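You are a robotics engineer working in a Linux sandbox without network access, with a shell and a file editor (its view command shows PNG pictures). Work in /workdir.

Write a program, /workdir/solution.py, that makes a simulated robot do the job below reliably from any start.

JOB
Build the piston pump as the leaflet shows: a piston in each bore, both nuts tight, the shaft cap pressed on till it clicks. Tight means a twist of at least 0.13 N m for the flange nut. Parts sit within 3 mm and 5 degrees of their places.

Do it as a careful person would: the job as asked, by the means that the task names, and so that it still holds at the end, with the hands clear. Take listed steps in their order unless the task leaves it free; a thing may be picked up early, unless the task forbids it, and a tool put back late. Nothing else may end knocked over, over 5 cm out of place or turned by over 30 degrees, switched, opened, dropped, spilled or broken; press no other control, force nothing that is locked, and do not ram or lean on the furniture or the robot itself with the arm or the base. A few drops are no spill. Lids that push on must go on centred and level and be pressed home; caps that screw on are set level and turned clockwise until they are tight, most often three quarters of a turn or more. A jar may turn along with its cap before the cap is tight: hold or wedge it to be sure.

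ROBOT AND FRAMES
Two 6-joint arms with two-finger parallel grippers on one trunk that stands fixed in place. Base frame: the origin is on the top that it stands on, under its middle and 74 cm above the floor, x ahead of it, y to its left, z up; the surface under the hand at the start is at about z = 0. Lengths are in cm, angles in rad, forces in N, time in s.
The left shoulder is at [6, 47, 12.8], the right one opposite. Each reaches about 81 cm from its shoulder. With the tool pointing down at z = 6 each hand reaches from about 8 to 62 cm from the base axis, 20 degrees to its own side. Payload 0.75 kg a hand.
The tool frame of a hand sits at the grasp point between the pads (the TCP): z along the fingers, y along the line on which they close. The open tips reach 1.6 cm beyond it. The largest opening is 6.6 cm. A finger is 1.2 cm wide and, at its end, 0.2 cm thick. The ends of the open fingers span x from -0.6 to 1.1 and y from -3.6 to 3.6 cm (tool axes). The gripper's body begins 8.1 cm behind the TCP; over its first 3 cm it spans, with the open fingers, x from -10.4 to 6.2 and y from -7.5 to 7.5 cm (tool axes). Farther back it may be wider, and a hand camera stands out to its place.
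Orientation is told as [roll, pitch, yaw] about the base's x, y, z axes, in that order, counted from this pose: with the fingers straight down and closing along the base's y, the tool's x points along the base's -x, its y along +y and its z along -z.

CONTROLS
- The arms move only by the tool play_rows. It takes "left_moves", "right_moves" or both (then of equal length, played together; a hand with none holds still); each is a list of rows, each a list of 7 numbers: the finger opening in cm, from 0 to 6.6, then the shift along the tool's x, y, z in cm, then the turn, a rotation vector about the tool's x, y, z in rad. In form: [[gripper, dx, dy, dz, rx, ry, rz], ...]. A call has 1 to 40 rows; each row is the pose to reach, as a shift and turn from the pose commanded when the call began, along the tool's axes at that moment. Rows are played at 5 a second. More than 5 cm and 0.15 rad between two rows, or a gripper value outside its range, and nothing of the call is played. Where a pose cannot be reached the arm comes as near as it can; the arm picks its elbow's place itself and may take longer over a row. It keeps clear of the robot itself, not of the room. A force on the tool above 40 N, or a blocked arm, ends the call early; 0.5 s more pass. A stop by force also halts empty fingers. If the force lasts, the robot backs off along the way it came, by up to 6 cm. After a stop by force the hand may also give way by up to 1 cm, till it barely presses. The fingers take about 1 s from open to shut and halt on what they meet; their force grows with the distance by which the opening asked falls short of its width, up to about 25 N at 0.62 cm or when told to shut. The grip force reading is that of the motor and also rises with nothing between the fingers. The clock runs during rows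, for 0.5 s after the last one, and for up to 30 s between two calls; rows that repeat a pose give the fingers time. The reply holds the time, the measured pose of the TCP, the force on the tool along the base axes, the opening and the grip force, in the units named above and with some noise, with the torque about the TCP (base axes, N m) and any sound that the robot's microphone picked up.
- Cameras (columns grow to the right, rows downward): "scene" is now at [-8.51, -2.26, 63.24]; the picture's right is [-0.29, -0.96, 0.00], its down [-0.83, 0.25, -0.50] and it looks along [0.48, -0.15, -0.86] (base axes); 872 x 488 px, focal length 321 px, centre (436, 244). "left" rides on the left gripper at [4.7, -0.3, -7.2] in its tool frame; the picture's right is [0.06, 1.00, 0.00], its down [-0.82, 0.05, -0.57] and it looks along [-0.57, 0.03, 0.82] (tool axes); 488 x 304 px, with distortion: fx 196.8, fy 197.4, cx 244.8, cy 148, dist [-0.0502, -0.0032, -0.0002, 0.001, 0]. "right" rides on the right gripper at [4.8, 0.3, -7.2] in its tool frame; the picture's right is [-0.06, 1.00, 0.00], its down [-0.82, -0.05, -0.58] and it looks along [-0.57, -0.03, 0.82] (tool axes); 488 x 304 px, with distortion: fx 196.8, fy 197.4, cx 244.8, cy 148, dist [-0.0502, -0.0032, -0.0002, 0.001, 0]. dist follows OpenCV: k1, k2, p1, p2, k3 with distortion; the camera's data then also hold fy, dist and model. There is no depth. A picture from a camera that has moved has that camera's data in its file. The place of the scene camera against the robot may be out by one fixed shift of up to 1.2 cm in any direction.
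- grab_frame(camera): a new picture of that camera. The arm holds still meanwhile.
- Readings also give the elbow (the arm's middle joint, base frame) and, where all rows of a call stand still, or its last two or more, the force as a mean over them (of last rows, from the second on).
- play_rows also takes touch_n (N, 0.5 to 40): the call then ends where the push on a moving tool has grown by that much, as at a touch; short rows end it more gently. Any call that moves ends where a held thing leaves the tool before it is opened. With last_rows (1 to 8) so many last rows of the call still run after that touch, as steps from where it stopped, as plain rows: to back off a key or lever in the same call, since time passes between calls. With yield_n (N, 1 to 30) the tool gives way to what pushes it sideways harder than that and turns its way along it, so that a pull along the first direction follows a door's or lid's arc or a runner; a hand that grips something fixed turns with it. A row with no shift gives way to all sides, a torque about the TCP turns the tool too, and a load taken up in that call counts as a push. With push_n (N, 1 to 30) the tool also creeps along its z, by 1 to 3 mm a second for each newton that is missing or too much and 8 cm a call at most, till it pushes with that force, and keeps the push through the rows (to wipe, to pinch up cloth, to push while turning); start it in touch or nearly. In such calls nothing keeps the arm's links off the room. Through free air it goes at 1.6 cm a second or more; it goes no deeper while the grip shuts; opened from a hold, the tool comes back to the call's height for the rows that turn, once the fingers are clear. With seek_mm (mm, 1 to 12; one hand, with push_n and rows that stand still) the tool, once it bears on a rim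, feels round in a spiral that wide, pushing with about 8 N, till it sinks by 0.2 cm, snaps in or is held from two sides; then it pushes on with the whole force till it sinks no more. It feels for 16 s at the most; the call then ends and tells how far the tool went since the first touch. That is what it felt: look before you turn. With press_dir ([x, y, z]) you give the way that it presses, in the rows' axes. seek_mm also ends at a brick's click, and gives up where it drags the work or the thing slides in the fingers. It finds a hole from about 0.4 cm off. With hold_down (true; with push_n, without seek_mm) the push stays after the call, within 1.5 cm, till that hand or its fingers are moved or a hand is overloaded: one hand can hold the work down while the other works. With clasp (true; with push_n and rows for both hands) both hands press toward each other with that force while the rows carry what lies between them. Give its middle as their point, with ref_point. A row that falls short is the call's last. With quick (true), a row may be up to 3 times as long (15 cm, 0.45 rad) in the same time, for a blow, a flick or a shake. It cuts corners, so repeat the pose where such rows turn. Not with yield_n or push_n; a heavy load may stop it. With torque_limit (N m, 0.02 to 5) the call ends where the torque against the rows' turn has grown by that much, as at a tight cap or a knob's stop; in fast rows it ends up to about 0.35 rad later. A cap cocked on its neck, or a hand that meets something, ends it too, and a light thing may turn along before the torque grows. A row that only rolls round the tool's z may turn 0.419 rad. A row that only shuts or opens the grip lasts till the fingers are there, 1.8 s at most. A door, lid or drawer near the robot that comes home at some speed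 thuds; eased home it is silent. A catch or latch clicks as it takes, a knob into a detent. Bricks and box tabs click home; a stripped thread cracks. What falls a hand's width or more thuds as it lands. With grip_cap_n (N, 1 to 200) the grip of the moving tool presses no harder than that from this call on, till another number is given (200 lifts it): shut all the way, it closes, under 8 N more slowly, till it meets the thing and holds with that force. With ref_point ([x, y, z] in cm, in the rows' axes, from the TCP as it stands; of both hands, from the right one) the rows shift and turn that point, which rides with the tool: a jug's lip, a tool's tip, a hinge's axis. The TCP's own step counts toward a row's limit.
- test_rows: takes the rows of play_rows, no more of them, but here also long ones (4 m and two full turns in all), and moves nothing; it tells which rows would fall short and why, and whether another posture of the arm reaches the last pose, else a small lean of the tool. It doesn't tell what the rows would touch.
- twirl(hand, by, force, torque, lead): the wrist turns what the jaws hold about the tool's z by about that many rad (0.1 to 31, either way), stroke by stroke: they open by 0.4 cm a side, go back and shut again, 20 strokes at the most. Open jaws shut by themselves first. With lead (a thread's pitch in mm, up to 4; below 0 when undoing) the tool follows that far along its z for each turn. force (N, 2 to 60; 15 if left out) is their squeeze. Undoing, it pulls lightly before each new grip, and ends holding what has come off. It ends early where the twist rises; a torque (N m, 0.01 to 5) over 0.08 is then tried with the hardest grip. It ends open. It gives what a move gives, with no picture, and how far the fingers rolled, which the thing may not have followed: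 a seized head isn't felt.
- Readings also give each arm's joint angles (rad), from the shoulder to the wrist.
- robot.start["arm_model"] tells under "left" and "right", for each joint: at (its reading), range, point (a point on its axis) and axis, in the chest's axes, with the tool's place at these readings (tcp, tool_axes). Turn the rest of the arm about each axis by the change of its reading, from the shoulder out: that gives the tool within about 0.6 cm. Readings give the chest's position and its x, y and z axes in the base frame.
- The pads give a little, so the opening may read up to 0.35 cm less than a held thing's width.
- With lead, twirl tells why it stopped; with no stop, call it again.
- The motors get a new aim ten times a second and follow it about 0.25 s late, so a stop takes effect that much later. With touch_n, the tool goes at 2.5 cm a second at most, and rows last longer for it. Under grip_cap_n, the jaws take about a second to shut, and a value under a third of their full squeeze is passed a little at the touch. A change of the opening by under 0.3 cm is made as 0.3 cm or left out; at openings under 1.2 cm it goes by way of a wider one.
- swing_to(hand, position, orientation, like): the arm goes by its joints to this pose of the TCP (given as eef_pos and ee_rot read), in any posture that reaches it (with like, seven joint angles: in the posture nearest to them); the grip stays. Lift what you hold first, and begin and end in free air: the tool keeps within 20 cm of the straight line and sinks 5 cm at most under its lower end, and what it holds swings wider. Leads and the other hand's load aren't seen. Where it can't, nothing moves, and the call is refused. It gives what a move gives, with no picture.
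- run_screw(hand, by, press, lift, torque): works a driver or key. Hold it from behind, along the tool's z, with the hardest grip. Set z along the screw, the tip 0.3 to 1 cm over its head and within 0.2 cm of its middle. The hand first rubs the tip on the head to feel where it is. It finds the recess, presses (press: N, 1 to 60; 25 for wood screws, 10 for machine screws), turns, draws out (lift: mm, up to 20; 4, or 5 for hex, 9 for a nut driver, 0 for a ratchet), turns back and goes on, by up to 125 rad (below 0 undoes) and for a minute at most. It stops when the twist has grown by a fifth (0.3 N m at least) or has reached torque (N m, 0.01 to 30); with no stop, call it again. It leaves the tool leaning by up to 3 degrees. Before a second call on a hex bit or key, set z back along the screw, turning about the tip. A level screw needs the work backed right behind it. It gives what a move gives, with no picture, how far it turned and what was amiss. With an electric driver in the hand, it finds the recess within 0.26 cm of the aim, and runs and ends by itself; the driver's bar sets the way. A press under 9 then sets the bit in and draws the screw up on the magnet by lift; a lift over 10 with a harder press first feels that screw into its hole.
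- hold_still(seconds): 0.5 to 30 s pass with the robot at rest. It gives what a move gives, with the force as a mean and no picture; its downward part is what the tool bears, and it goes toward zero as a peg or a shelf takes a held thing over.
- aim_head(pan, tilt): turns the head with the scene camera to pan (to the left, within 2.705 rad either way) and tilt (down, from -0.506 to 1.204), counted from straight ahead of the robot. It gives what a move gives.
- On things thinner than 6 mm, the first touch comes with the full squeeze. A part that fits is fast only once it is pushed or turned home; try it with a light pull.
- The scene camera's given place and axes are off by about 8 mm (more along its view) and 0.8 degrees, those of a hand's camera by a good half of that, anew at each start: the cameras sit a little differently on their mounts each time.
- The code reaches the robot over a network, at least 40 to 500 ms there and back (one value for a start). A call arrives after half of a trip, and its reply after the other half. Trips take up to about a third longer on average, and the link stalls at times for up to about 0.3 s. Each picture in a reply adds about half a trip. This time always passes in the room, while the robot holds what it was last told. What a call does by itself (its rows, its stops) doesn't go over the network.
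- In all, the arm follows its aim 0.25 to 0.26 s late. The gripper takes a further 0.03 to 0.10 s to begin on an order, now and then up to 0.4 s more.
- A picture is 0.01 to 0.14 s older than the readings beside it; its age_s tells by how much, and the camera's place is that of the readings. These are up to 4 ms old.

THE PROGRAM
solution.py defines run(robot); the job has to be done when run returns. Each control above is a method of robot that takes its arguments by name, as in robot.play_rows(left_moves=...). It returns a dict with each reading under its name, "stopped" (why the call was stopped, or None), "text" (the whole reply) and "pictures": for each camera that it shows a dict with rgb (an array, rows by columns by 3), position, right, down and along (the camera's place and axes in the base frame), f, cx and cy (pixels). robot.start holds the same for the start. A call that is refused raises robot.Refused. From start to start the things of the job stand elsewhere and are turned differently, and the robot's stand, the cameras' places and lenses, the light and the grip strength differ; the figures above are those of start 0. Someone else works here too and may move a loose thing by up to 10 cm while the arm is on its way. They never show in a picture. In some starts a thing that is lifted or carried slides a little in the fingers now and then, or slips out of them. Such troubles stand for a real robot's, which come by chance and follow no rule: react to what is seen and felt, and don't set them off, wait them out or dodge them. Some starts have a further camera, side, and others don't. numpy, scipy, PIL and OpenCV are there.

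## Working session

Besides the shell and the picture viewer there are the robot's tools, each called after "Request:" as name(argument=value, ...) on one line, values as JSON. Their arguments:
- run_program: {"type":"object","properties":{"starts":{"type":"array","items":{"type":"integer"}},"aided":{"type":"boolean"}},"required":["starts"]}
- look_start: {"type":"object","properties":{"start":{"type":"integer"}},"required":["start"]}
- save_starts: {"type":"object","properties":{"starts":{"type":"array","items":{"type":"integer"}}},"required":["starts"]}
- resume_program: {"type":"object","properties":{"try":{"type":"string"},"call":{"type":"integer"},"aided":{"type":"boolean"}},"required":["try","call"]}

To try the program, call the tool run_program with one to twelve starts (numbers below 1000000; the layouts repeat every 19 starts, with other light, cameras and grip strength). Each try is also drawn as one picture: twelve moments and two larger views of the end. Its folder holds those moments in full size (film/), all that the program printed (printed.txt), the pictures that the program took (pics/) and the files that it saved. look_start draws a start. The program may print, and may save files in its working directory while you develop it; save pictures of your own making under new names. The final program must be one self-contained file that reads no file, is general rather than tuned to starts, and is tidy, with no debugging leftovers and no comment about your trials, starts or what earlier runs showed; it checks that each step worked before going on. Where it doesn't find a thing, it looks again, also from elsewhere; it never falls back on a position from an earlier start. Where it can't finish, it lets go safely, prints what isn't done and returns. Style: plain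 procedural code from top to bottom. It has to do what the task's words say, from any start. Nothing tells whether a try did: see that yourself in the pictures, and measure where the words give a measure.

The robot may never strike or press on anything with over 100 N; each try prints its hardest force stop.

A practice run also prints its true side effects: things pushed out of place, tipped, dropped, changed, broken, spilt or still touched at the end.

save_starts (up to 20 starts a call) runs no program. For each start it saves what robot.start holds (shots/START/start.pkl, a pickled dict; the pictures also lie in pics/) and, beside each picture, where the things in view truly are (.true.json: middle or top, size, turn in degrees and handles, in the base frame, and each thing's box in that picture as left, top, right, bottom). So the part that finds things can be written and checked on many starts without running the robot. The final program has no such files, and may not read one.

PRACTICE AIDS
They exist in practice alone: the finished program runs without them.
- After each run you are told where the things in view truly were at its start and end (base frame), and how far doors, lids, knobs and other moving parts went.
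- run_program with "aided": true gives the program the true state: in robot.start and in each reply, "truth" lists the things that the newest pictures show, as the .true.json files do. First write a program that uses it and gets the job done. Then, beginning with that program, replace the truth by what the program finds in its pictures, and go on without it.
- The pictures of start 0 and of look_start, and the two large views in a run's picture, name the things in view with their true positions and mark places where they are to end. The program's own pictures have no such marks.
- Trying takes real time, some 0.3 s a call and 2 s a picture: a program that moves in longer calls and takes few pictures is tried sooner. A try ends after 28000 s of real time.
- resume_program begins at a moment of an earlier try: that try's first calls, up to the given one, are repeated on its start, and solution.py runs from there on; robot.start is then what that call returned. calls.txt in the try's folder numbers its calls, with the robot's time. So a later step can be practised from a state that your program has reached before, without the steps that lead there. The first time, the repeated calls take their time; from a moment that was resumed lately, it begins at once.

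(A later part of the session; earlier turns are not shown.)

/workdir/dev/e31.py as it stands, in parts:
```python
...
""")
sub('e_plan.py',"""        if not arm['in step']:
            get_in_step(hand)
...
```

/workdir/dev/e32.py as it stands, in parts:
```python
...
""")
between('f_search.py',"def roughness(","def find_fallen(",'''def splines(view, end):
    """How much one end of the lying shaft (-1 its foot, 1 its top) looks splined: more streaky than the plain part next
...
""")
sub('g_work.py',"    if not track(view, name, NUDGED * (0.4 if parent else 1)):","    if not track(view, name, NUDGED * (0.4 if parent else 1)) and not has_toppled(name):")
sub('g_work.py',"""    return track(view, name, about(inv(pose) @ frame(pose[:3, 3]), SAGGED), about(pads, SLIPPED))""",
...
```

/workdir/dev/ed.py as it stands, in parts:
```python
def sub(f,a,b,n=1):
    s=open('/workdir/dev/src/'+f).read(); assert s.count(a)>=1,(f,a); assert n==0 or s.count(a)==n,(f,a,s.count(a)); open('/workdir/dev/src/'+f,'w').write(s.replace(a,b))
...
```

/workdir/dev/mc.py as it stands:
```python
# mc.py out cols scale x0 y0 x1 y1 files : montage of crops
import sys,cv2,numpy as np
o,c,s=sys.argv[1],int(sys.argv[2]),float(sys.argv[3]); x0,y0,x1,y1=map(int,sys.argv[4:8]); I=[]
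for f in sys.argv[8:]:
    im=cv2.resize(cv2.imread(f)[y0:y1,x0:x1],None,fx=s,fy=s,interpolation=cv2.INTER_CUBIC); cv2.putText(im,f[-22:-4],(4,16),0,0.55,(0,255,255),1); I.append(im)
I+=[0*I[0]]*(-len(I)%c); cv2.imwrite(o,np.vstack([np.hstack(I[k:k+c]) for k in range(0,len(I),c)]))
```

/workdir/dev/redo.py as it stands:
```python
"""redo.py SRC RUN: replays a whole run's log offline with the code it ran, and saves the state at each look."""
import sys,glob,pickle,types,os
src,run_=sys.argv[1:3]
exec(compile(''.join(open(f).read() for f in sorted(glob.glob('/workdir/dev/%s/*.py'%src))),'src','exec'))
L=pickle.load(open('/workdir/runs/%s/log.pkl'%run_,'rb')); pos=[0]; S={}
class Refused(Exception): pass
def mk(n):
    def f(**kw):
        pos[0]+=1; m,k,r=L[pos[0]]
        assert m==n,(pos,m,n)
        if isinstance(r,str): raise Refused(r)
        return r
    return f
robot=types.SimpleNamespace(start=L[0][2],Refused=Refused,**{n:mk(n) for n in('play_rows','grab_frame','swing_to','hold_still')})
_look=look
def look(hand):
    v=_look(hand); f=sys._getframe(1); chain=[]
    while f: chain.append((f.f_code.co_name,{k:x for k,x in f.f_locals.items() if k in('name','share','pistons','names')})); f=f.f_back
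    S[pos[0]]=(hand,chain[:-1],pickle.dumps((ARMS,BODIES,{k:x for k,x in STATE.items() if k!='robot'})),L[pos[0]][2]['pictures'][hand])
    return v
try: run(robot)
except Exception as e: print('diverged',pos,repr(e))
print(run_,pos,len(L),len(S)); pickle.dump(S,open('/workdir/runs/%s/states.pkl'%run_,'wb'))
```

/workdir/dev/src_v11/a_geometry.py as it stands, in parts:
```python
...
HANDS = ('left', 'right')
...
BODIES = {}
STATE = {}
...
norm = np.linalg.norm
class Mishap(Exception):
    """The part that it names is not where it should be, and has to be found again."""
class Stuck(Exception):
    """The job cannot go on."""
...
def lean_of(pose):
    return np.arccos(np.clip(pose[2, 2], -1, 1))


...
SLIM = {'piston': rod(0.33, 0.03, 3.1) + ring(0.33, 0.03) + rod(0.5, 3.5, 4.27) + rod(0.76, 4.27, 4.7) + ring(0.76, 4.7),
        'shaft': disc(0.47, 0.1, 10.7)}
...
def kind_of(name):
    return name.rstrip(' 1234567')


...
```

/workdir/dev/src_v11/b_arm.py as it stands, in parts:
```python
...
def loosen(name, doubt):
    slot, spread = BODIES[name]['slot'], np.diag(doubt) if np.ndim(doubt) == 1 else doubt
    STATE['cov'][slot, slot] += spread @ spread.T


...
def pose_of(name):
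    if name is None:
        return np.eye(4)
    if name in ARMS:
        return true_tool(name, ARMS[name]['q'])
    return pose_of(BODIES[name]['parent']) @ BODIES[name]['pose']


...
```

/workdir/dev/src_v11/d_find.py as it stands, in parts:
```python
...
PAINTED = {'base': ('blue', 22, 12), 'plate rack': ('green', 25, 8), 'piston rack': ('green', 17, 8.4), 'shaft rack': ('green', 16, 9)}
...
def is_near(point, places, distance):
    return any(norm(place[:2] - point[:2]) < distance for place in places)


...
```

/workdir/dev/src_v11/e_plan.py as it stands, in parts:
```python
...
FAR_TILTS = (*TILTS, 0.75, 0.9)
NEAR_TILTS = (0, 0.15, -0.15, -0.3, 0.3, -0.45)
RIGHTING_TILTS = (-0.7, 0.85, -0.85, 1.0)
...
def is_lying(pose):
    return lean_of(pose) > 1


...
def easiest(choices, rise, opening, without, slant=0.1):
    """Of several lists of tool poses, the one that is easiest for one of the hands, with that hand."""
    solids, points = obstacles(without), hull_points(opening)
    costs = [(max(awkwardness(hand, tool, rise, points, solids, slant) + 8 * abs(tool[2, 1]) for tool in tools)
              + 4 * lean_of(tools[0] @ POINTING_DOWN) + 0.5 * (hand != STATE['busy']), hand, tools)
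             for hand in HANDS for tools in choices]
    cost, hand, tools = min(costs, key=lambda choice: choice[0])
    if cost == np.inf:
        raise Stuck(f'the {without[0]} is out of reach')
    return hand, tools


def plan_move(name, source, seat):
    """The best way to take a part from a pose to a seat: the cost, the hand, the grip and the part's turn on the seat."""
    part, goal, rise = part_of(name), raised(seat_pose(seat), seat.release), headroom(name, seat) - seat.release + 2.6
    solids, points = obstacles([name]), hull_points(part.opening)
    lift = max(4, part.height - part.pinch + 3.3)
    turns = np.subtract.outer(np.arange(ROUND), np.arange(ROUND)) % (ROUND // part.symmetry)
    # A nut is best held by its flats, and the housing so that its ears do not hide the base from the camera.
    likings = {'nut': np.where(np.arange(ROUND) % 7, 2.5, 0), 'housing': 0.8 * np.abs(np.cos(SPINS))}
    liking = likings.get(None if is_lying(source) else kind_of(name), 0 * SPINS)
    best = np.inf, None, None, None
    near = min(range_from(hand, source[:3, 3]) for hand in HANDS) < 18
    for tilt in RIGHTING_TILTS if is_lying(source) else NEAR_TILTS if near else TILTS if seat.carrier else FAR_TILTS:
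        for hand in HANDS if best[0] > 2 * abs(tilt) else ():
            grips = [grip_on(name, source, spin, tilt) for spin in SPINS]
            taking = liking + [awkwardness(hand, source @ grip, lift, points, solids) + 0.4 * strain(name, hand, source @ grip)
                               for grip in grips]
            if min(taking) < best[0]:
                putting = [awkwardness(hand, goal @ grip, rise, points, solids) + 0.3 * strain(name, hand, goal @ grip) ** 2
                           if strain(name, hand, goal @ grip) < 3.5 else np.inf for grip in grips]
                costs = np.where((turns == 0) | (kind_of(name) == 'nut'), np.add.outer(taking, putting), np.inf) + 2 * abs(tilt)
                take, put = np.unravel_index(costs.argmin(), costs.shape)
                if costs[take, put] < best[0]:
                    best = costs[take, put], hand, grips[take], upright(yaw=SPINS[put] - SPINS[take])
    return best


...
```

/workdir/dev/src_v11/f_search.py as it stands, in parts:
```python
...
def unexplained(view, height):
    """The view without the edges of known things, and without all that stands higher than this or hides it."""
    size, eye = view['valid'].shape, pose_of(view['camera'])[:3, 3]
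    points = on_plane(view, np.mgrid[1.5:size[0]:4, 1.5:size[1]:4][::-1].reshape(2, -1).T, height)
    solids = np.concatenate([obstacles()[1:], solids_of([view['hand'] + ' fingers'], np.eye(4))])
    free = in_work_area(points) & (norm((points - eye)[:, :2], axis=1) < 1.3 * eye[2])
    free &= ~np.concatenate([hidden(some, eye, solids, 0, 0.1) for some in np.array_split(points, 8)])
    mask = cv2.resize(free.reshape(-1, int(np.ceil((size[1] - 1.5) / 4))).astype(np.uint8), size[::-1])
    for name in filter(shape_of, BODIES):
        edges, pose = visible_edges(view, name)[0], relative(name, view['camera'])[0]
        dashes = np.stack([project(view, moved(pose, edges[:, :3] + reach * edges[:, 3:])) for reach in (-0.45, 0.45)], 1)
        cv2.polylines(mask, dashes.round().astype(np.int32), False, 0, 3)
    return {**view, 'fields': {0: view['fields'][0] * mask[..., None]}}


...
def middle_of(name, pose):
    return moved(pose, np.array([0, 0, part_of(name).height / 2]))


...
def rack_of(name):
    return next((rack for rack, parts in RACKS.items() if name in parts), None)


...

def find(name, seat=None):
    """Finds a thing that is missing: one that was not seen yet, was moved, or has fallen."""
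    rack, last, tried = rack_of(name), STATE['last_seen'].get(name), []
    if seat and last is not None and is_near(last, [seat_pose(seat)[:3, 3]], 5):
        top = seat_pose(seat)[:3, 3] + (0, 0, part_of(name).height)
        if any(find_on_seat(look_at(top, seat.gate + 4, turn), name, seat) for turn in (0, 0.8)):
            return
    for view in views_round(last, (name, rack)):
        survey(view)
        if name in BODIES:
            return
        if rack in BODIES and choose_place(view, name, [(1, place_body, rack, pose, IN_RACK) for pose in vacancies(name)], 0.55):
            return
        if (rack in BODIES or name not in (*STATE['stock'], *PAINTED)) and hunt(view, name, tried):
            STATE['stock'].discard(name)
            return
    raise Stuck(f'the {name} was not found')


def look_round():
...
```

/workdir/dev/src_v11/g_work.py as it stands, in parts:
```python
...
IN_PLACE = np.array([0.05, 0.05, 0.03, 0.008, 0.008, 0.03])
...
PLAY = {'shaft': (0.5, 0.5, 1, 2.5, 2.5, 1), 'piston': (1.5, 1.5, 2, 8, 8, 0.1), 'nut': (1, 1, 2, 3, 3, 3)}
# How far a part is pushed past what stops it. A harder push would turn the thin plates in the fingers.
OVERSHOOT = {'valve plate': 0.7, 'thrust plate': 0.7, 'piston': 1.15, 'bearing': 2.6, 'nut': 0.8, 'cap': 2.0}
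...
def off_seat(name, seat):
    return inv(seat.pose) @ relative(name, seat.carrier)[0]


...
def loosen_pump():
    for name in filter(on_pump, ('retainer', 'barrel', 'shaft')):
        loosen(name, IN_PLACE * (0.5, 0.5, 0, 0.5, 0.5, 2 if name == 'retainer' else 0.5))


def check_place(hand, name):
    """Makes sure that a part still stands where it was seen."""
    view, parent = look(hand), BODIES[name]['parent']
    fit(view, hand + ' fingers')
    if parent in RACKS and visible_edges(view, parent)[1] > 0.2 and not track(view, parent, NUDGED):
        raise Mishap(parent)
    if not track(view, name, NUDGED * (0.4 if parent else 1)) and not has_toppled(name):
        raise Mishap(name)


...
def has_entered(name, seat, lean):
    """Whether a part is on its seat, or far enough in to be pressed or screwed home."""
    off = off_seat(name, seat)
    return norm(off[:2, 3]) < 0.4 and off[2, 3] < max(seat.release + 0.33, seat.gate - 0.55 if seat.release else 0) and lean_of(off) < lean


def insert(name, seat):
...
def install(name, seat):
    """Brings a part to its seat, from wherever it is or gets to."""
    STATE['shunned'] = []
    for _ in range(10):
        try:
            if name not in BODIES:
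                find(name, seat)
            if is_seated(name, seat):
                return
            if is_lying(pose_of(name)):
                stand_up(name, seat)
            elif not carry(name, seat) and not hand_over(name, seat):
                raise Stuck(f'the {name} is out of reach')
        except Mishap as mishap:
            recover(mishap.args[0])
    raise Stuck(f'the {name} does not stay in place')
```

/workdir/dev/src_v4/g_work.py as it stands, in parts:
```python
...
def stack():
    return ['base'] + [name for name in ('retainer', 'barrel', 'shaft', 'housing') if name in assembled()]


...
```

```bash
cd /workdir/dev; cat src/c_vision.py | sed -n 95,250p
```

```text
    normals = np.c_[-along[:, 1], along[:, 0]] / (norm(along, axis=1, keepdims=True) + 1e-9)
    return project(view, points), normals, np.concatenate([by_shift, np.cross(edges[:, None, :3], by_shift)], 2)


def doubled(normals):
    return np.stack([normals[..., 0] ** 2 - normals[..., 1] ** 2, 2 * normals[..., 0] * normals[..., 1]], -1)


def edge_field(view, blur):
    if blur not in view['fields']:
        view['fields'][blur] = cv2.GaussianBlur(view['fields'][0], (0, 0), blur)
    return view['fields'][blur]


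def likely_poses(view, edges, pose, cov):
    """Samples poses from the prior and narrows them down to those whose edges fall on edges of the picture."""
    edges = edges[::1 + len(edges) // 220]
    _, normals, motion = linearised(view, edges, pose)
    stiffness = np.einsum('nki,nkj->ij', motion, motion) / len(edges)
    reach = np.sqrt(np.trace(stiffness @ cov))
    if reach < 0.8:
        return [pose]
    prior, weights = inv(cov), doubled(normals)
    trials = RANDOM.standard_normal((int(np.clip(reach * 150, 300, 2000)), 6)) @ np.linalg.cholesky(cov).T * 1.3
    blurs = [blur for blur in (4, 2.5, 1.5, 0.8) if blur < max(0.9, reach / 2.5)] + [0.8]
    for blur in blurs:
        points = edges[:, :3] + trials[:, None, :3] + np.cross(trials[:, None, 3:], edges[:, :3])
        scores = (sample(edge_field(view, blur), project(view, moved(pose, points))) * weights).mean((1, 2))
        scores -= 0.0008 * np.einsum('ki,ij,kj->k', trials, prior, trials)
        best = []
        for trial in trials[np.argsort(-scores)[:200]]:
            gaps = np.array(best).reshape(-1, 6) - trial
            if len(best) < 16 and np.all(np.einsum('ki,ij,kj->k', gaps, stiffness, gaps) > (0.6 + blur / 2) ** 2):
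                best.append(trial)
        step = np.linalg.cholesky(inv(3 * prior + 4 * stiffness / blur ** 2))
        trials = np.vstack([best, np.repeat(best, 30, 0) + RANDOM.standard_normal((len(best) * 30, 6)) @ step.T])
    return [pose] + [pose @ frame(trial[:3], trial[3:]) for trial in best[:4]]


def nearest_edges(view, pixels, normals, window):
    """How far along its normal each point finds an edge of the picture, and how clear that edge is."""
    steps = np.arange(-window - 1, window + 1.01, 0.5)
    strip = sample(view['image'], pixels[:, None] + normals[:, None] * steps[:, None], cv2.INTER_CUBIC)
    slope, steps = norm(strip[:, 2:] - strip[:, :-2], axis=2), steps[2:-2]
    before, middle, after = slope[:, :-2], slope[:, 1:-1], slope[:, 2:]
    merit = (middle >= before) * (middle > after) * np.sqrt(middle) * np.exp(-0.75 * (steps / window) ** 2)
    pick = np.arange(len(pixels)), merit.argmax(1)
    bend = np.minimum(before[pick] - 2 * middle[pick] + after[pick], -1e-6)
    offsets = steps[pick[1]] + np.clip(0.25 * (before[pick] - after[pick]) / bend, -0.25, 0.25)
    agreement = (sample(view['fields'][0], (pixels + normals * offsets[:, None])[None])[0] * doubled(normals)).sum(1)
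    return offsets, (merit[pick] > 0) * np.clip(1.6 * agreement - 0.1, 0, 1)


def refined(view, edges, pose, prior_pose, cov):
    """Pulls a pose onto the picture's edges. Gives its merit, the share of edges found, the pose and its covariance."""
    prior = inv(cov)
    worth = min(1, 50 / len(edges)) / 0.3 ** 2
    for window in (3, 2.5, 2, 2, 1.5):
        pixels, normals, motion = linearised(view, edges, pose)
        offsets, clarity = nearest_edges(view, pixels, normals, window)
        slopes = np.einsum('nk,nki->ni', normals, motion)
        away, step = twist(inv(prior_pose) @ pose), np.zeros(6)
        for _ in range(3):
            weights = worth * clarity / (1 + ((offsets - slopes @ step) / (0.35 * window)) ** 2)
            known = prior + slopes.T @ (slopes * weights[:, None])
            step = np.linalg.solve(known, slopes.T @ (weights * offsets) - prior @ away)
        pose = pose @ frame(step[:3], step[3:])
    support = np.mean(clarity * np.exp(-((offsets - slopes @ step) / 0.9) ** 2))
    return support - 0.002 * (away + step) @ prior @ (away + step), support, pose, inv(known)


def best_fit(view, name, search=None):
    """Fits one body. The search for it spans the filter's doubt, or at most the given one."""
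    edges, share = visible_edges(view, name)
    if len(edges) < 12:
        return {'merit': 0.0, 'support': 0.0, 'share': 0.0}
    pose, _, cov = relative(name, view['camera'])
    span = cov if search is None else inv(inv(cov) + np.diag(np.array(search) ** -2.0))
    fits = [refined(view, edges, guess, pose, cov) for guess in likely_poses(view, edges, pose, span)]
    return dict(zip(('merit', 'support', 'pose', 'cov'), max(fits, key=lambda found: found[0])), share=share, count=len(edges))


def fit(view, name, least=0.45, search=None):
    """Fits one body and, if enough of its edges are there, takes the result into the filter."""
    found = best_fit(view, name, search)
    if found['merit'] >= least:
        take_in(name, view['camera'], found['pose'], found['cov'])
    return found['merit'] >= least


def evidence(view):
    """How far a picture bears out the whole scene: edges that are there count for it, and missing ones against it."""
    total = 0
    for name, body in BODIES.items():
        known = kind_of(name) in SHAPES and name != 'leaflet' and body['parent'] not in RACKS
        edges = visible_edges(view, name)[0] if known else []
        if len(edges):
            pixels, normals, _ = linearised(view, edges, inv(pose_of(view['camera'])) @ pose_of(name))
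            offsets, clarity = nearest_edges(view, pixels, normals, 1.5)
            total += np.sum(clarity * np.exp(-(offsets / 0.9) ** 2) - 0.3)
    return total


def evidence_with(view, name, found):
    """The evidence with a body at a fitted pose. A body gains nothing here by borrowing the edges of another."""
    body = BODIES[name]
    pose, body['pose'] = body['pose'], inv(pose_of(body['parent'])) @ pose_of(view['camera']) @ found['pose']
    total, body['pose'] = evidence(view), pose
    return total


def track(view, name, *shifts):
    """Fits a body that may have shifted in one of these ways. It has, if that explains the picture clearly better."""
    found, cov = best_fit(view, name), STATE['cov']
    kept = cov
    for shift in shifts:
        STATE['cov'] = cov.copy()
        loosen(name, shift)
        shifted = best_fit(view, name)
        if shifted['merit'] > max(found['merit'] + 0.07, 0.45):
            margin = 0.08 * found['count'] * (found['merit'] >= 0.4)
            if evidence_with(view, name, shifted) > evidence_with(view, name, found) + margin:
                found, kept = shifted, STATE['cov']
    STATE['cov'] = kept
    if found['merit'] >= 0.4:
        take_in(name, view['camera'], found['pose'], found['cov'])
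    return found['merit'] >= 0.4


def view_of(hand, picture):
    """Undistorts a hand camera's picture and works out its edge directions."""
    axes = Rotation.from_matrix(np.transpose([picture['right'], picture['down'], picture['along']])).as_rotvec()
    ARMS[hand]['q'] = joints_for(hand, frame(picture['position'] - ARMS[hand]['camera shift'], axes) @ inv(MOUNTS[hand]))
    lens = np.array([[picture['f'], 0, picture['cx']], [0, picture.get('fy', picture['f']), picture['cy']], [0, 0, 1]])
    pinhole = lens.copy()
    pinhole[:2, 2] += BORDER
    rgb = np.asarray(picture['rgb'], np.float32)
    size = tuple((rgb.shape[1::-1] + 2 * BORDER).tolist())
    source = cv2.initUndistortRectifyMap(lens, np.array(picture.get('dist', np.zeros(5))), None, pinhole, size, cv2.CV_32FC2)[0]
    valid = cv2.erode(sample(np.ones(rgb.shape[:2], np.float32), source), np.ones((7, 7)))
    image = cv2.GaussianBlur(cv2.remap(rgb, source, None, cv2.INTER_CUBIC, borderMode=cv2.BORDER_REPLICATE), (0, 0), 0.55)
    evened = 255 * (np.maximum(cv2.GaussianBlur(image, (0, 0), 0.5) + 12, 0) / 255) ** 0.7
    across, down = cv2.Sobel(evened, -1, 1, 0) / 8, cv2.Sobel(evened, -1, 0, 1) / 8
    field = np.dstack([(across ** 2 - down ** 2).sum(2), (2 * across * down).sum(2)])
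    field *= (valid / ((across ** 2 + down ** 2).sum(2) + 6.0 ** 2))[..., None]
    return {'hand': hand, 'camera': hand + ' camera', 'q': ARMS[hand]['q'], 'image': image, 'valid': valid,
            'fields': {0: field}, 'focal': np.diag(pinhole)[:2], 'centre': pinhole[:2, 2]}


def look(hand):
    return view_of(hand, STATE['robot'].grab_frame(camera=hand)['pictures'][hand])
```

```bash
cd /workdir/runs/066_start46; python3 /workdir/dev/mc.py /tmp/a.jpg 2 0.8 0 0 1100 700 o455.jpg o457.jpg o459.jpg o451.jpg
```

```text
(no output)
```

View /tmp/a.jpg

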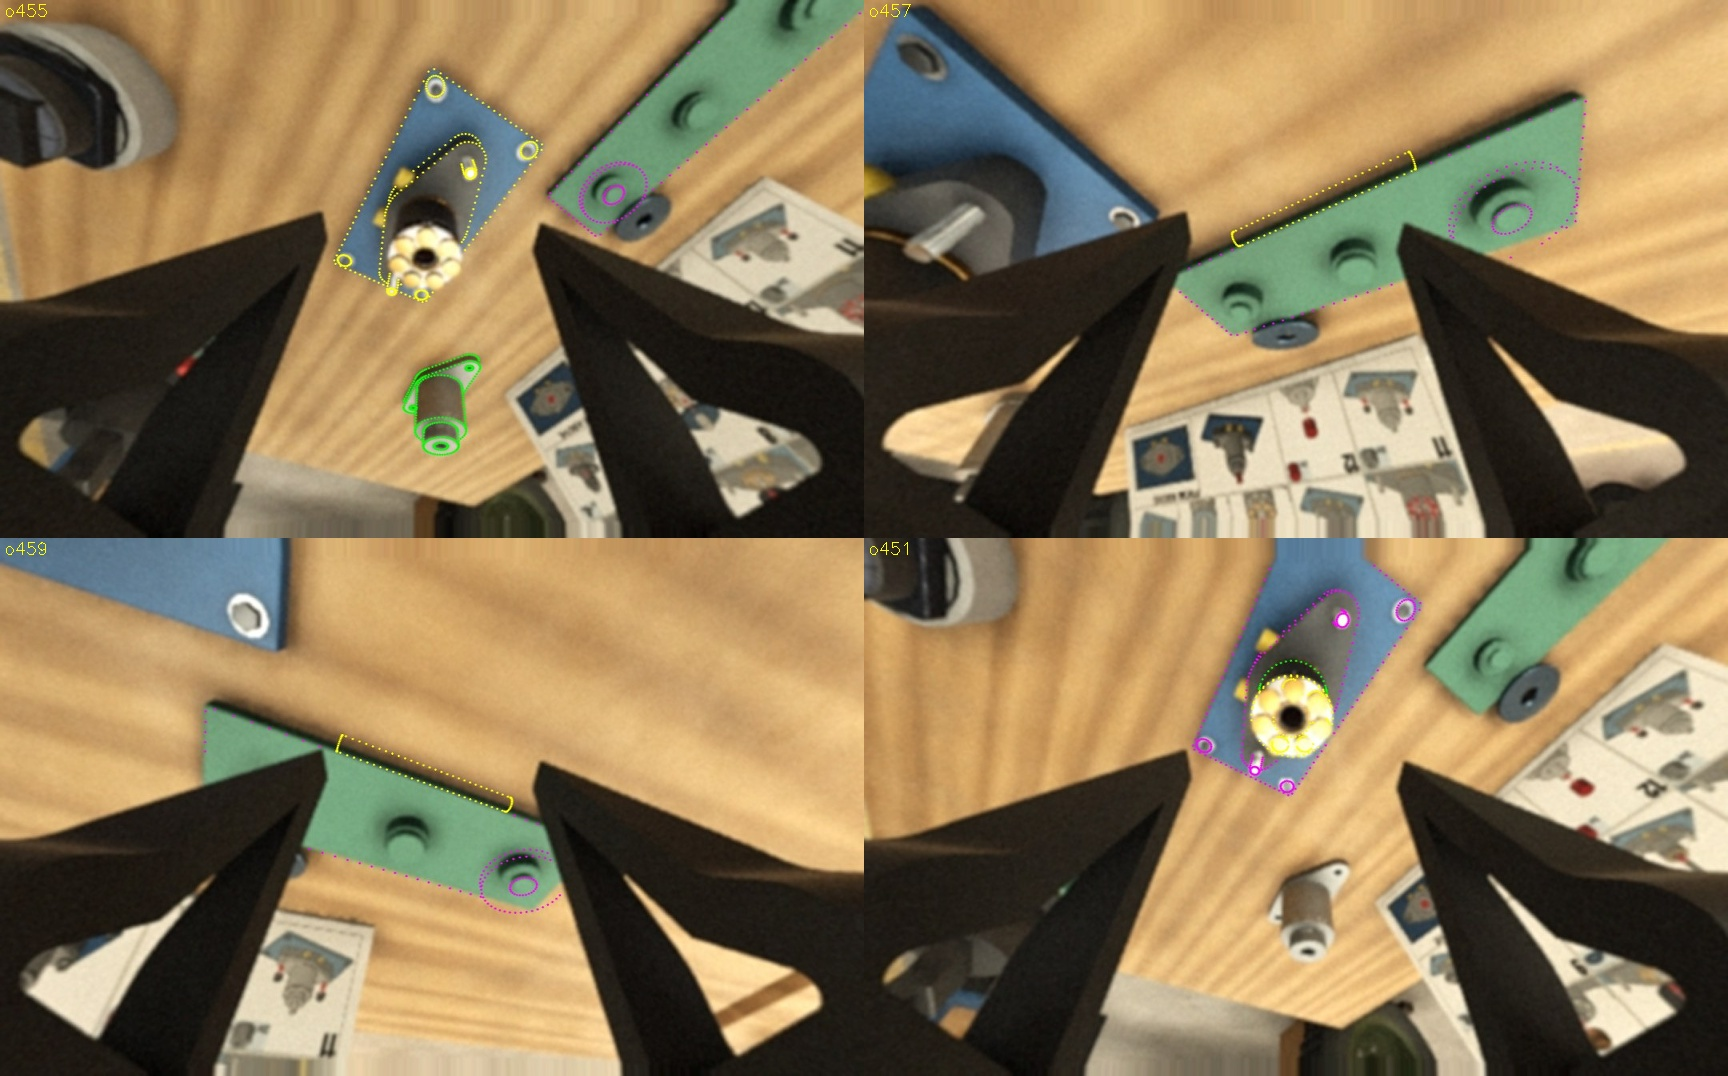

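```bash
cd /workdir/dev; sed -n 1,95p src/c_vision.py; sed -n 1,60p src/d_find.py
```

```text
# ---------------------------------------------------------------- fitting edge models to pictures

BORDER = np.array([26, 16])
RANDOM = np.random.default_rng(0)


def has_toppled(name):
    return not BODIES[name]['parent'] and is_lying(BODIES[name]['pose'])


def shape_of(name):
    if kind_of(name) in SLIM and has_toppled(name):
        return SLIM[kind_of(name)]
    if kind_of(name) in SHAPES:
        return SHAPES[kind_of(name)]
    return fingers(ARMS[BODIES[name]['parent']]['width']) if name.endswith('fingers') else []


def solids_of(names, origin):
    """The faces of these bodies' solids, in the frame whose pose is given."""
    found = [np.zeros((0, FACES, 4))]
    for name in names:
        faces = np.array(pieces_of(shape_of(name), 'solid')).reshape(-1, FACES, 4)
        pose = inv(origin) @ pose_of(name)
        normals = faces[..., :3] @ pose[:3, :3].T
        found.append(np.dstack([normals, faces[..., 3] + normals @ pose[:3, 3]]))
    return np.concatenate(found)


def hidden(points, eye, solids, skip, grow):
    """Which points the solids hide from the eye. Each line of sight starts a little way off its point."""
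    sight = eye - points
    start = points + skip * sight / norm(sight, axis=1, keepdims=True)
    normals = solids[..., :3].reshape(-1, 3).T.astype(np.float32)
    outside = start.astype(np.float32) @ normals - (solids[..., 3].ravel() + grow).astype(np.float32)
    rate = sight.astype(np.float32) @ normals
    crossing = (-outside / np.where(np.abs(rate) < 1e-6, 1e-6, rate)).reshape(len(points), -1, FACES)
    entering = (rate <= -1e-6).reshape(crossing.shape)
    return (np.where(entering, crossing, 0).max(2, initial=0) < np.where(entering, 1, crossing).min(2, initial=1)).any(1)


def edges_of(name, eye):
    """A body's edges as points with tangents, its outlines as seen from the eye included (all in its own frame)."""
    shape, lying = shape_of(name), has_toppled(name)
    edges = pieces_of(shape, 'edge')
    for x, y, radius, bottom, top in pieces_of(shape, 'wall'):
        facing = np.arctan2(eye[1] - y, eye[0] - x)
        spread = np.arccos(radius / max(radius, np.hypot(eye[0] - x, eye[1] - y)))
        for angle in (facing + spread, facing - spread) if spread > 0.3 and (lying or top - bottom > 0.8) else ():
            foot = np.add((x, y), polar(radius, angle))
            edges += pieces_of(line((*foot, bottom), (*foot, top), 0.12 if lying else 0.4), 'edge')
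    return np.vstack(edges)


def children(name):
    return [other for other, body in BODIES.items() if body['parent'] == name]


def project(view, points):
    return points[..., :2] / np.maximum(points[..., 2:], 1.0) * view['focal'] + view['centre']


def sample(image, pixels, how=cv2.INTER_LINEAR):
    return cv2.remap(image, pixels.astype(np.float32), None, how, borderMode=cv2.BORDER_CONSTANT)


def visible_edges(view, name):
    """The edges of a body, and for a rack those of its parts, that the picture should show; and their share of all."""
    origin = pose_of(name)
    camera = inv(origin) @ pose_of(view['camera'])
    group = [name] + (children(name) if name in RACKS else [])
    edges = []
    for member in group:
        pose = inv(origin) @ pose_of(member)
        edges.append(carried(pose, edges_of(member, (inv(pose) @ camera)[:3, 3])))
    edges = np.vstack(edges)
    if not name.endswith('fingers'):
        edges = edges[~hidden(edges[:, :3], camera[:3, 3], solids_of(group, origin), 0.08, -0.01)]
    total = len(edges)
    points = moved(inv(camera), edges[:, :3])
    edges = edges[(points[:, 2] > 2) & (sample(view['valid'], project(view, points)[None])[0] > 0.99)]
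    others = solids_of([other for other in BODIES if other not in group], origin)
    if len(edges):
        edges = edges[~hidden(edges[:, :3], camera[:3, 3], others, 0.35, 0.1)]
    return edges, len(edges) / max(total, 1)


def linearised(view, edges, pose):
    """The edges' pixels and unit normals, and how the pixels move with the body's pose."""
    points = moved(pose, edges[:, :3])
    scale = view['focal'][:, None] / points[:, 2, None, None]
    by_point = scale * np.concatenate([np.tile(np.eye(2), (len(points), 1, 1)), -points[:, :2, None] / points[:, 2:, None]], 2)
    by_shift = by_point @ pose[:3, :3]
    along = (by_shift @ edges[:, 3:, None])[..., 0]
    normals = np.c_[-along[:, 1], along[:, 0]] / (norm(along, axis=1, keepdims=True) + 1e-9)
# ---------------------------------------------------------------- finding things

ON_TABLE = (5, 5, 0.02, 0.001, 0.001, 0.3)
IN_RACK = (0.05, 0.05, 0.02, 0.005, 0.005, 0.05)
SEATED = (0.06, 0.06, 0.03, 0.015, 0.015, 0.2)
GUIDED = (0.06, 0.06, 0.25, 0.012, 0.012, 0.2)
PERCHED = (0.08, 0.08, 0.15, 0.07, 0.07, 0.2)
NUDGED = np.array([0.5, 0.5, 0.02, 0.003, 0.003, 0.08])
PAINTED = {'base': ('blue', 22, 12), 'plate rack': ('green', 25, 8), 'piston rack': ('green', 17, 8.4), 'shaft rack': ('green', 16, 9)}
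HUES = {'green': (80, 185), 'blue': (195, 240)}
LANDMARKS = (*PAINTED, 'barrel', 'housing')


def camera_of(view):
    return true_tool(view['hand'], view['q']) @ BODIES[view['camera']]['pose']


def on_plane(view, pixels, height):
    camera = pose_of(view['camera'])
    rays = np.c_[(pixels - view['centre']) / view['focal'], np.ones(len(pixels))] @ camera[:3, :3].T
    return camera[:3, 3] + rays * (height - camera[2, 3]) / np.minimum(rays[:, 2:], -0.01)


def in_work_area(points):
    return np.min([norm(points[..., :2] - arm['shoulder'][:2], axis=-1) for arm in ARMS.values()], 0) < 76


def painted(view, colour):
    hue, saturation, value = cv2.split(cv2.cvtColor(np.maximum(view['image'], 0), cv2.COLOR_RGB2HSV))
    mask = (hue > HUES[colour][0]) & (hue < HUES[colour][1]) & (saturation > 0.2) & (value > 35) & (view['valid'] > 0)
    return mask.astype(np.uint8)


def ends_painted(view, name, pose):
    """From -1 to 1: whether a rack's paint reaches to its ends and no farther. By their edges alone, the sockets of a
    rack that is turned round and shifted can fit nearly as well."""
    colour, length, width = PAINTED[name]
    mask, across = painted(view, colour).astype(np.float32), np.linspace(-0.4, 0.4, 7) * width
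    inside, outside = (moved(pose, grid(np.array([-1, 1]) * (length / 2 + beyond), across, (z,))) for beyond, z in ((-0.6, 1.2), (0.8, 0)))
    return sample(mask, project(view, inside)[None]).mean() - sample(mask, project(view, outside)[None]).mean()


def patches(view, colour):
    """Patches of a paint as rectangles on the table: middle, direction, length and width."""
    mask = cv2.morphologyEx(painted(view, colour), cv2.MORPH_CLOSE, np.ones((3, 3)))
    found = []
    for contour in cv2.findContours(mask, cv2.RETR_EXTERNAL, cv2.CHAIN_APPROX_NONE)[0]:
        points = on_plane(view, contour[:, 0], 1.2)
        if cv2.contourArea(contour) > 150 and in_work_area(points).all():
            middle, sides, angle = cv2.minAreaRect(points[:, :2].astype(np.float32))
            if 4 < min(sides) < 18 and 8 < max(sides) < 31:
                found.append((np.array(middle), np.radians(angle + 90 * (sides[1] > sides[0])), max(sides), min(sides)))
    return found


def drop_body(name):
    for child in children(name):
        drop_body(child)
    STATE['spare'].append(BODIES.pop(name)['slot'])
```

```bash
cd /workdir/dev; sed -n 60,229p src/d_find.py; cat ed.py und.py
```

```text
def lose(name):
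    """Forgets a thing that is not where it was, but not where to begin looking for it."""
    STATE['leads'] = [lead for lead in STATE['leads'] if lead[1] != name]
    if name in BODIES:
        STATE['last_seen'].update(dict.fromkeys([name, *children(name)], pose_of(name)[:3, 3]))
        drop_body(name)


def enter(name, pose):
    """Enters a thing that stands on the table, a rack together with its parts."""
    place_body(name, None, pose, ON_TABLE)
    for part, position in RACKS.get(name, {}).items():
        if part in STATE['stock']:
            place_body(part, name, frame(position), IN_RACK)


def choose(view, guesses):
    """Tries (name, pose) guesses on a picture and keeps the best, if it is good and clearly the best at its place.
    Guesses that are nearly good enough become leads for a closer look."""
    results = []
    for name, pose in guesses:
        enter(name, pose)
        found = best_fit(view, name, (0.6, 0.6, 0.6, 0.03, 0.03, 0.05))
        drop_body(name)
        if found['merit'] > 0.38 and found['share'] > 0.6:
            bonus = 0.2 * ends_painted(view, name, found['pose']) if name in RACKS else 0
            results.append((found['merit'] + bonus, name, pose, found))
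    results.sort(key=lambda result: -result[0])
    for rank, name, pose, found in results[:1]:
        rivals = [other[0] for other in results if name in RACKS and norm(twist(inv(found['pose']) @ other[3]['pose'])) > 1.5]
        if found['merit'] > 0.5 and rank > max(rivals, default=0) + 0.08:
            enter(name, pose)
            take_in(name, view['camera'], found['pose'], found['cov'])
    STATE['leads'] += [(rank, name, pose[:3, 3]) for rank, name, pose, _ in results if name not in BODIES]


def seen_at(view, points, spots):
    """A body's points in the camera's frame, for each (x, y, z, yaw) spot in the room at which it may stand."""
    flat = np.exp(1j * spots[:, 3:]) * (points[:, 0] + 1j * points[:, 1])
    return moved(inv(camera_of(view)), np.dstack([flat.real, flat.imag, points[:, 2] + 0 * flat.real]) + spots[:, None, :3])


def agreement(view, edges, spots, blur):
    """How well the picture bears out these edges at each spot."""
    scores = [[]]
    for first in range(0, len(spots), 4000):
        points, ahead = (seen_at(view, edges[:, :3] + step * edges[:, 3:], spots[first:first + 4000]) for step in (0, 0.1))
        pixels = project(view, points)
        along = project(view, ahead) - pixels
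        weights = -doubled(along / (norm(along, axis=2, keepdims=True) + 1e-9))
        scores.append(((sample(edge_field(view, blur), pixels) * weights).sum(2) * (points[..., 2] > 2)).mean(1))
    return np.concatenate(scores)


def circles_of(edges):
    """The edges that stay the same as a part turns about its axis."""
    return edges[(np.abs((edges[:, :2] * edges[:, 3:5]).sum(1)) < 1e-6) & (edges[:, 5] == 0)]


def round_guesses(view, name, height=0.0):
    """Where on the table a round part may stand, judged by the circles on top of it."""
    rows, columns = np.mgrid[8:view['image'].shape[0] - 8:1.5, 8:view['image'].shape[1] - 8:1.5]
    edges = np.vstack(pieces_of(shape_of_kind(name), 'edge'))
    top = edges[:, 2].max()
    circles = circles_of(edges[edges[:, 2] > 0.75 * top])
    points = on_plane(view, np.c_[columns.ravel(), rows.ravel()], height + top)
    points = points[in_work_area(points) & (norm(points - pose_of(view['camera'])[:3, 3], axis=1) < 70)]
    spots = np.c_[points[:, :2], np.full(len(points), height), np.zeros(len(points))]
    circles = circles[::1 + len(circles) // 60]
    scores = agreement(view, circles, spots, 0.8)
    guesses = []
    while len(guesses) < 6 and scores.max(initial=0) > 0.2:
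        spot = spots[scores.argmax()]
        scores[norm(spots - spot, axis=1) < 1.5] = 0
        turned = spot + np.outer(np.arange(0, TURN / part_of(name).symmetry, 0.06), (0, 0, 0, 1))
        guesses.append(upright(*turned[agreement(view, edges[edges[:, 2] > 0], turned, 0.8).argmax()]))
    return guesses


def shape_of_kind(name):
    return SHAPES[kind_of(name)]


def places_of(names):
    return [pose_of(name)[:3, 3] for name in names if name in BODIES]


def is_near(point, places, distance):
    return any(norm(place[:2] - point[:2]) < distance for place in places)


def is_taken(point, name):
    """Whether something other than this thing stands at a place on the table."""
    return clearance(np.array([[*point[:2], 0.5]]), obstacles([name, 'leaflet'])[1:]) < 1


def survey(view):
    """Fits the things that are known and looks for the others."""
    loose = [name for name in LANDMARKS if name in BODIES and BODIES[name]['parent'] is None]
    shares = {name: visible_edges(view, name)[1] for name in loose}
    for name in sorted(loose, key=lambda known: (known not in PAINTED, -shares[known])):
        plain = shares[name] > 0.75 and norm(relative(name, view['camera'])[0][:3, 3]) < 55
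        if shares[name] > 0.4 and not fit(view, name, 0.42) and plain and name != 'base' and not track(view, name, NUDGED):
            lose(name)
    for colour in HUES:
        for middle, direction, length, width in patches(view, colour):
            names = [name for name, paint in PAINTED.items() if paint[0] == colour]
            missing = [name for name in names if name not in BODIES and not is_near(middle, places_of(names), 8)]
            # From above, the retainer on its rack looks like the barrel.
            if missing and 'barrel' in STATE['stock'] and is_near(middle, places_of(['barrel']), 5):
                drop_body('barrel')
            choose(view, [(name, upright(*middle, 0, direction + flip) @ upright(shift))
                          for name in missing for flip in (0, np.pi) for shift in (-2, 0, 2)
                          if -1.5 < length - PAINTED[name][1] < 3 and -1.2 < width - PAINTED[name][2] < 4])
            STATE['leads'] += [(0.3, name, np.array([*middle, 0])) for name in missing]
    for name in ('barrel', 'housing'):
        if name in loose and name in BODIES and name in STATE['stock'] and is_taken(pose_of(name)[:3, 3], name):
            drop_body(name)
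        if name not in BODIES and name in STATE['stock']:
            choose(view, [(name, pose) for pose in round_guesses(view, name) if not is_taken(pose[:3, 3], name)])


def print_map(view):
    """Positive where the picture shows printed paper, negative on bare floor and on colours."""
    _, saturation, value = cv2.split(cv2.cvtColor(np.maximum(view['image'], 0), cv2.COLOR_RGB2HSV))
    busy = cv2.blur((norm(view['fields'][0], axis=2) > 0.55).astype(np.float32), (13, 13))
    grey = np.clip((0.32 - cv2.GaussianBlur(saturation, (0, 0), 1.5)) / 0.06, 0, 1)
    rating = grey * np.clip(busy * 5 - 0.2, -0.2, 1) - (1 - grey)
    return cv2.GaussianBlur((rating * (value > 50) * view['valid']).astype(np.float32), (0, 0), 3)


def find_leaflet(views):
    """Finds the leaflet's stand, so that the arms can keep clear of it. It stands behind the pump's base."""
    base = pose_of('base')
    spots = np.mgrid[-45:46:2.5, 10:61:2.5, 0:1, -0.8:0.81:0.1].reshape(4, -1).T
    spots = np.c_[moved(base, spots[:, :3]), spots[:, 3] + yaw_of(base)]
    face = np.array([(x, 15.3 * up, 26.4 * up) for x in np.linspace(-19, 19, 6) for up in (0.08, 0.36, 0.64, 0.92)])
    edges = np.vstack(pieces_of(SHAPES['leaflet'], 'edge'))
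    maps = [print_map(view) for view in views]
    for blur, keep, scatter in ((0, 100, 2.0), (4, 60, 1.2), (2.5, 20, 0.6), (1.5, 10, 0.3), (0.8, 1, 0)):
        scores = 0
        for view, printed in zip(views, maps):
            points = seen_at(view, face, spots)
            scores += (sample(printed, project(view, points)) * (points[..., 2] > 2)).mean(1)
            scores += 1.5 * agreement(view, edges, spots, blur) if blur else 0
        spots = np.repeat(spots[np.argsort(-scores)[:keep]], 2000 // keep, 0)
        spots += RANDOM.standard_normal(spots.shape) * (1, 1, 0, 0.04) * scatter
    if scores.max() > 0.4:
        place_body('leaflet', 'base', inv(base) @ upright(*spots[0]), np.full(6, 1e-4))
    return scores.max() > 0.4


def face_base(views):
    """The base's outline is the same either way round. Its yellow ports tell its front."""
    ports = np.array([(x, y, 2.4) for x in (-2.1, 2.1) for y in (-4.9, -4.5, -4.1)])
    front = 0
    for view in views:
        for side in (1, -1):
            points = moved(inv(camera_of(view)) @ pose_of('base'), ports * (1, side, 1))
            red, green, blue = sample(view['image'], project(view, points)[None])[0].T
            front += side * np.sum(np.maximum(2 * green - red - blue - 25, 0) * (red > green) * (points[:, 2] > 2))
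    if front < 0:
        slot, signs = BODIES['base']['slot'], np.array([-1, -1, 1, -1, -1, 1])
        BODIES['base']['pose'] = BODIES['base']['pose'] @ upright(yaw=np.pi)
        STATE['cov'][slot, :] *= signs[:, None]
        STATE['cov'][:, slot] *= signs


def sub(f,a,b,n=1):
    s=open('/workdir/dev/src/'+f).read(); assert s.count(a)>=1,(f,a); assert n==0 or s.count(a)==n,(f,a,s.count(a)); open('/workdir/dev/src/'+f,'w').write(s.replace(a,b))
def between(f,a,b,new):
    s=open('/workdir/dev/src/'+f).read(); i=s.index(a); j=s.index(b,i) if b else len(s); open('/workdir/dev/src/'+f,'w').write(s[:i]+new+s[j:])
import ast,builtins,sys,glob
src=''.join(open(f).read() for f in sorted(glob.glob('/workdir/dev/src/*.py'))); t=ast.parse(src)
import symtable
top=symtable.symtable(src,'s','exec'); G={s.get_name() for s in top.get_symbols() if s.is_assigned() or s.is_imported() or s.is_namespace()}|set(dir(builtins)); used=set()
def walk(tb):
    for s in tb.get_symbols():
        if s.is_global() and s.is_referenced():
            used.add(s.get_name())
            if s.get_name() not in G: print('undefined',s.get_name(),'in',tb.get_name())
    for c in tb.get_children(): walk(c)
walk(top); print('unused',[g for g in G-set(dir(builtins))-used]); print('long',[i+1 for i,l in enumerate(src.split('\n')) if len(l)>132])
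```

```bash
cd /workdir/dev; cat > e33.py <<'E'
from ed import *
# tilts
sub('e_plan.py',"NEAR_TILTS = (0, 0.15, -0.15, -0.3, 0.3, -0.45)","NEAR_TILTS = (0, 0.15, -0.15, 0.3, -0.3, 0.45, -0.45)")
sub('e_plan.py',"""        for hand in HANDS if best[0] > 2 * abs(tilt) else ():
""","""        # Tilted backward, the camera looks down along a slim part and can no longer tell where its foot is.
        tilting = abs(tilt) * (2 if tilt > 0 or is_lying(source) else 12 if kind_of(name) in SLIM else 3)
        for hand in HANDS if best[0] > tilting else ():
""")
sub('e_plan.py',"np.add.outer(taking, putting), np.inf) + 2 * abs(tilt)","np.add.outer(taking, putting), np.inf) + tilting")
# entered
sub('g_work.py',"""    off = off_seat(name, seat)
    return norm(off[:2, 3]) < 0.4 and off[2, 3] < max(seat.release + 0.33, seat.gate - 0.55 if seat.release else 0) and lean_of(off) < lean
""","""    off = off_seat(name, seat)
    highest = max(seat.release + 0.33, min(seat.gate - 0.55, seat.release + 2.4) if seat.release else 0)
    return norm(off[:2, 3]) < 0.4 + 0.04 * (seat.pose @ off)[2, 3] and off[2, 3] < highest and lean_of(off) < lean
""")
sub('g_work.py',"""    for name in filter(on_pump, ('retainer', 'barrel', 'shaft')):
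        loosen(name, IN_PLACE * (0.5, 0.5, 0, 0.5, 0.5, 2 if name == 'retainer' else 0.5))
""","""    for name in filter(on_pump, WOBBLE):
        loosen(name, WOBBLE[name])
""")
sub('g_work.py',"# How far a part is pushed past what stops it.","""# How far the loose parts of the pump may shift whenever it is touched.
WOBBLE = {'barrel': (0.025, 0.025, 0, 0, 0, 0.015), 'retainer': (0.025, 0.025, 0, 0.004, 0.004, 0.06),
          'shaft': (0.025, 0.025, 0, 0.005, 0.005, 0.015)}
# How far a part is pushed past what stops it.""")
# lower edges of racks
sub('f_search.py',"""        dashes = np.stack([project""","""        edges = np.vstack([edges, edges - (0, 0, 1.2 * (name in PAINTED), 0, 0, 0)])
        dashes = np.stack([project""")
# doubtful finds
sub('f_search.py','''def find(name, seat=None):
    """Finds a thing that is missing: one that was not seen yet, was moved, or has fallen."""
    rack, last, tried = rack_of(name), STATE['last_seen'].get(name), []
''','''def find(name, seat=None, doubtful=()):
    """Finds a thing that is missing: one that was not seen yet, was moved, or has fallen. Doubtful places come last."""
    rack, last, tried = rack_of(name), STATE['last_seen'].get(name), list(doubtful)
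''')
sub('f_search.py',"""            return
    raise Stuck(f'the {name} was not found')
""","""            return
    if not doubtful:
        raise Stuck(f'the {name} was not found')
    find(name, seat)
""")
sub('g_work.py',"""    STATE['shunned'] = []
    for _ in range(10):
        try:
            if name not in BODIES:
                find(name, seat)
""","""    STATE['shunned'], finds = [], []
    for _ in range(10):
        try:
            if name not in BODIES:
                find(name, seat, [place for k, place in enumerate(finds) if is_near(place, finds[:k], 2)])
                finds += [] if BODIES[name]['parent'] else [middle_of(name, pose_of(name))]
""")
sub('g_work.py',"""                raise Stuck(f'the {name} is out of reach')
        except Mishap""","""                raise Mishap(name)
        except Mishap""")
sub('g_work.py',"raise Stuck(f'the {name} does not stay in place')","raise Stuck(f'the {name} could not be brought to its place')")
sub('e_plan.py',"raise Stuck(f'the {without[0]} is out of reach')","raise Mishap(without[0])")
E
PYTHONPATH=. python3 e33.py; python3 und.py; cat /tmp/redo.log
```

```text
unused ['fit_pistons', 'run']
long [799, 829, 1428, 1574, 1949]
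Stopped, because the shaft is out of reach. Not done: shaft, thrust plate, bearing, housing, nuts, cap
066_start46 [460] 461 128
```

```bash
cd /workdir/dev; pkill -f redo.py; cat src/*.py | awk 'length>132 {print NR": "$0}'; cat src/*.py | awk 'length>120' | wc -l
```

```text
799: PAINTED = {'base': ('blue', 22, 12), 'plate rack': ('green', 25, 8), 'piston rack': ('green', 17, 8.4), 'shaft rack': ('green', 16, 9)}
829:     inside, outside = (moved(pose, grid(np.array([-1, 1]) * (length / 2 + beyond), across, (z,))) for beyond, z in ((-0.6, 1.2), (0.8, 0)))
1428:     colours = np.concatenate([sample(image, project(view, seen_at(view, marks, some))) for some in np.array_split(spots, 1 + len(spots) // 9000)])
1574:         places.append((0.8, place_body, seat.carrier, raised(seat.pose, height), GUIDED if seat.release and height < top else PERCHED))
1949:     turned = name in ('valve plate', 'retainer') and abs(wrapped(yaw_of(off_seat(name, seat)), TURN / part_of(name).symmetry)) > 0.08
50
```

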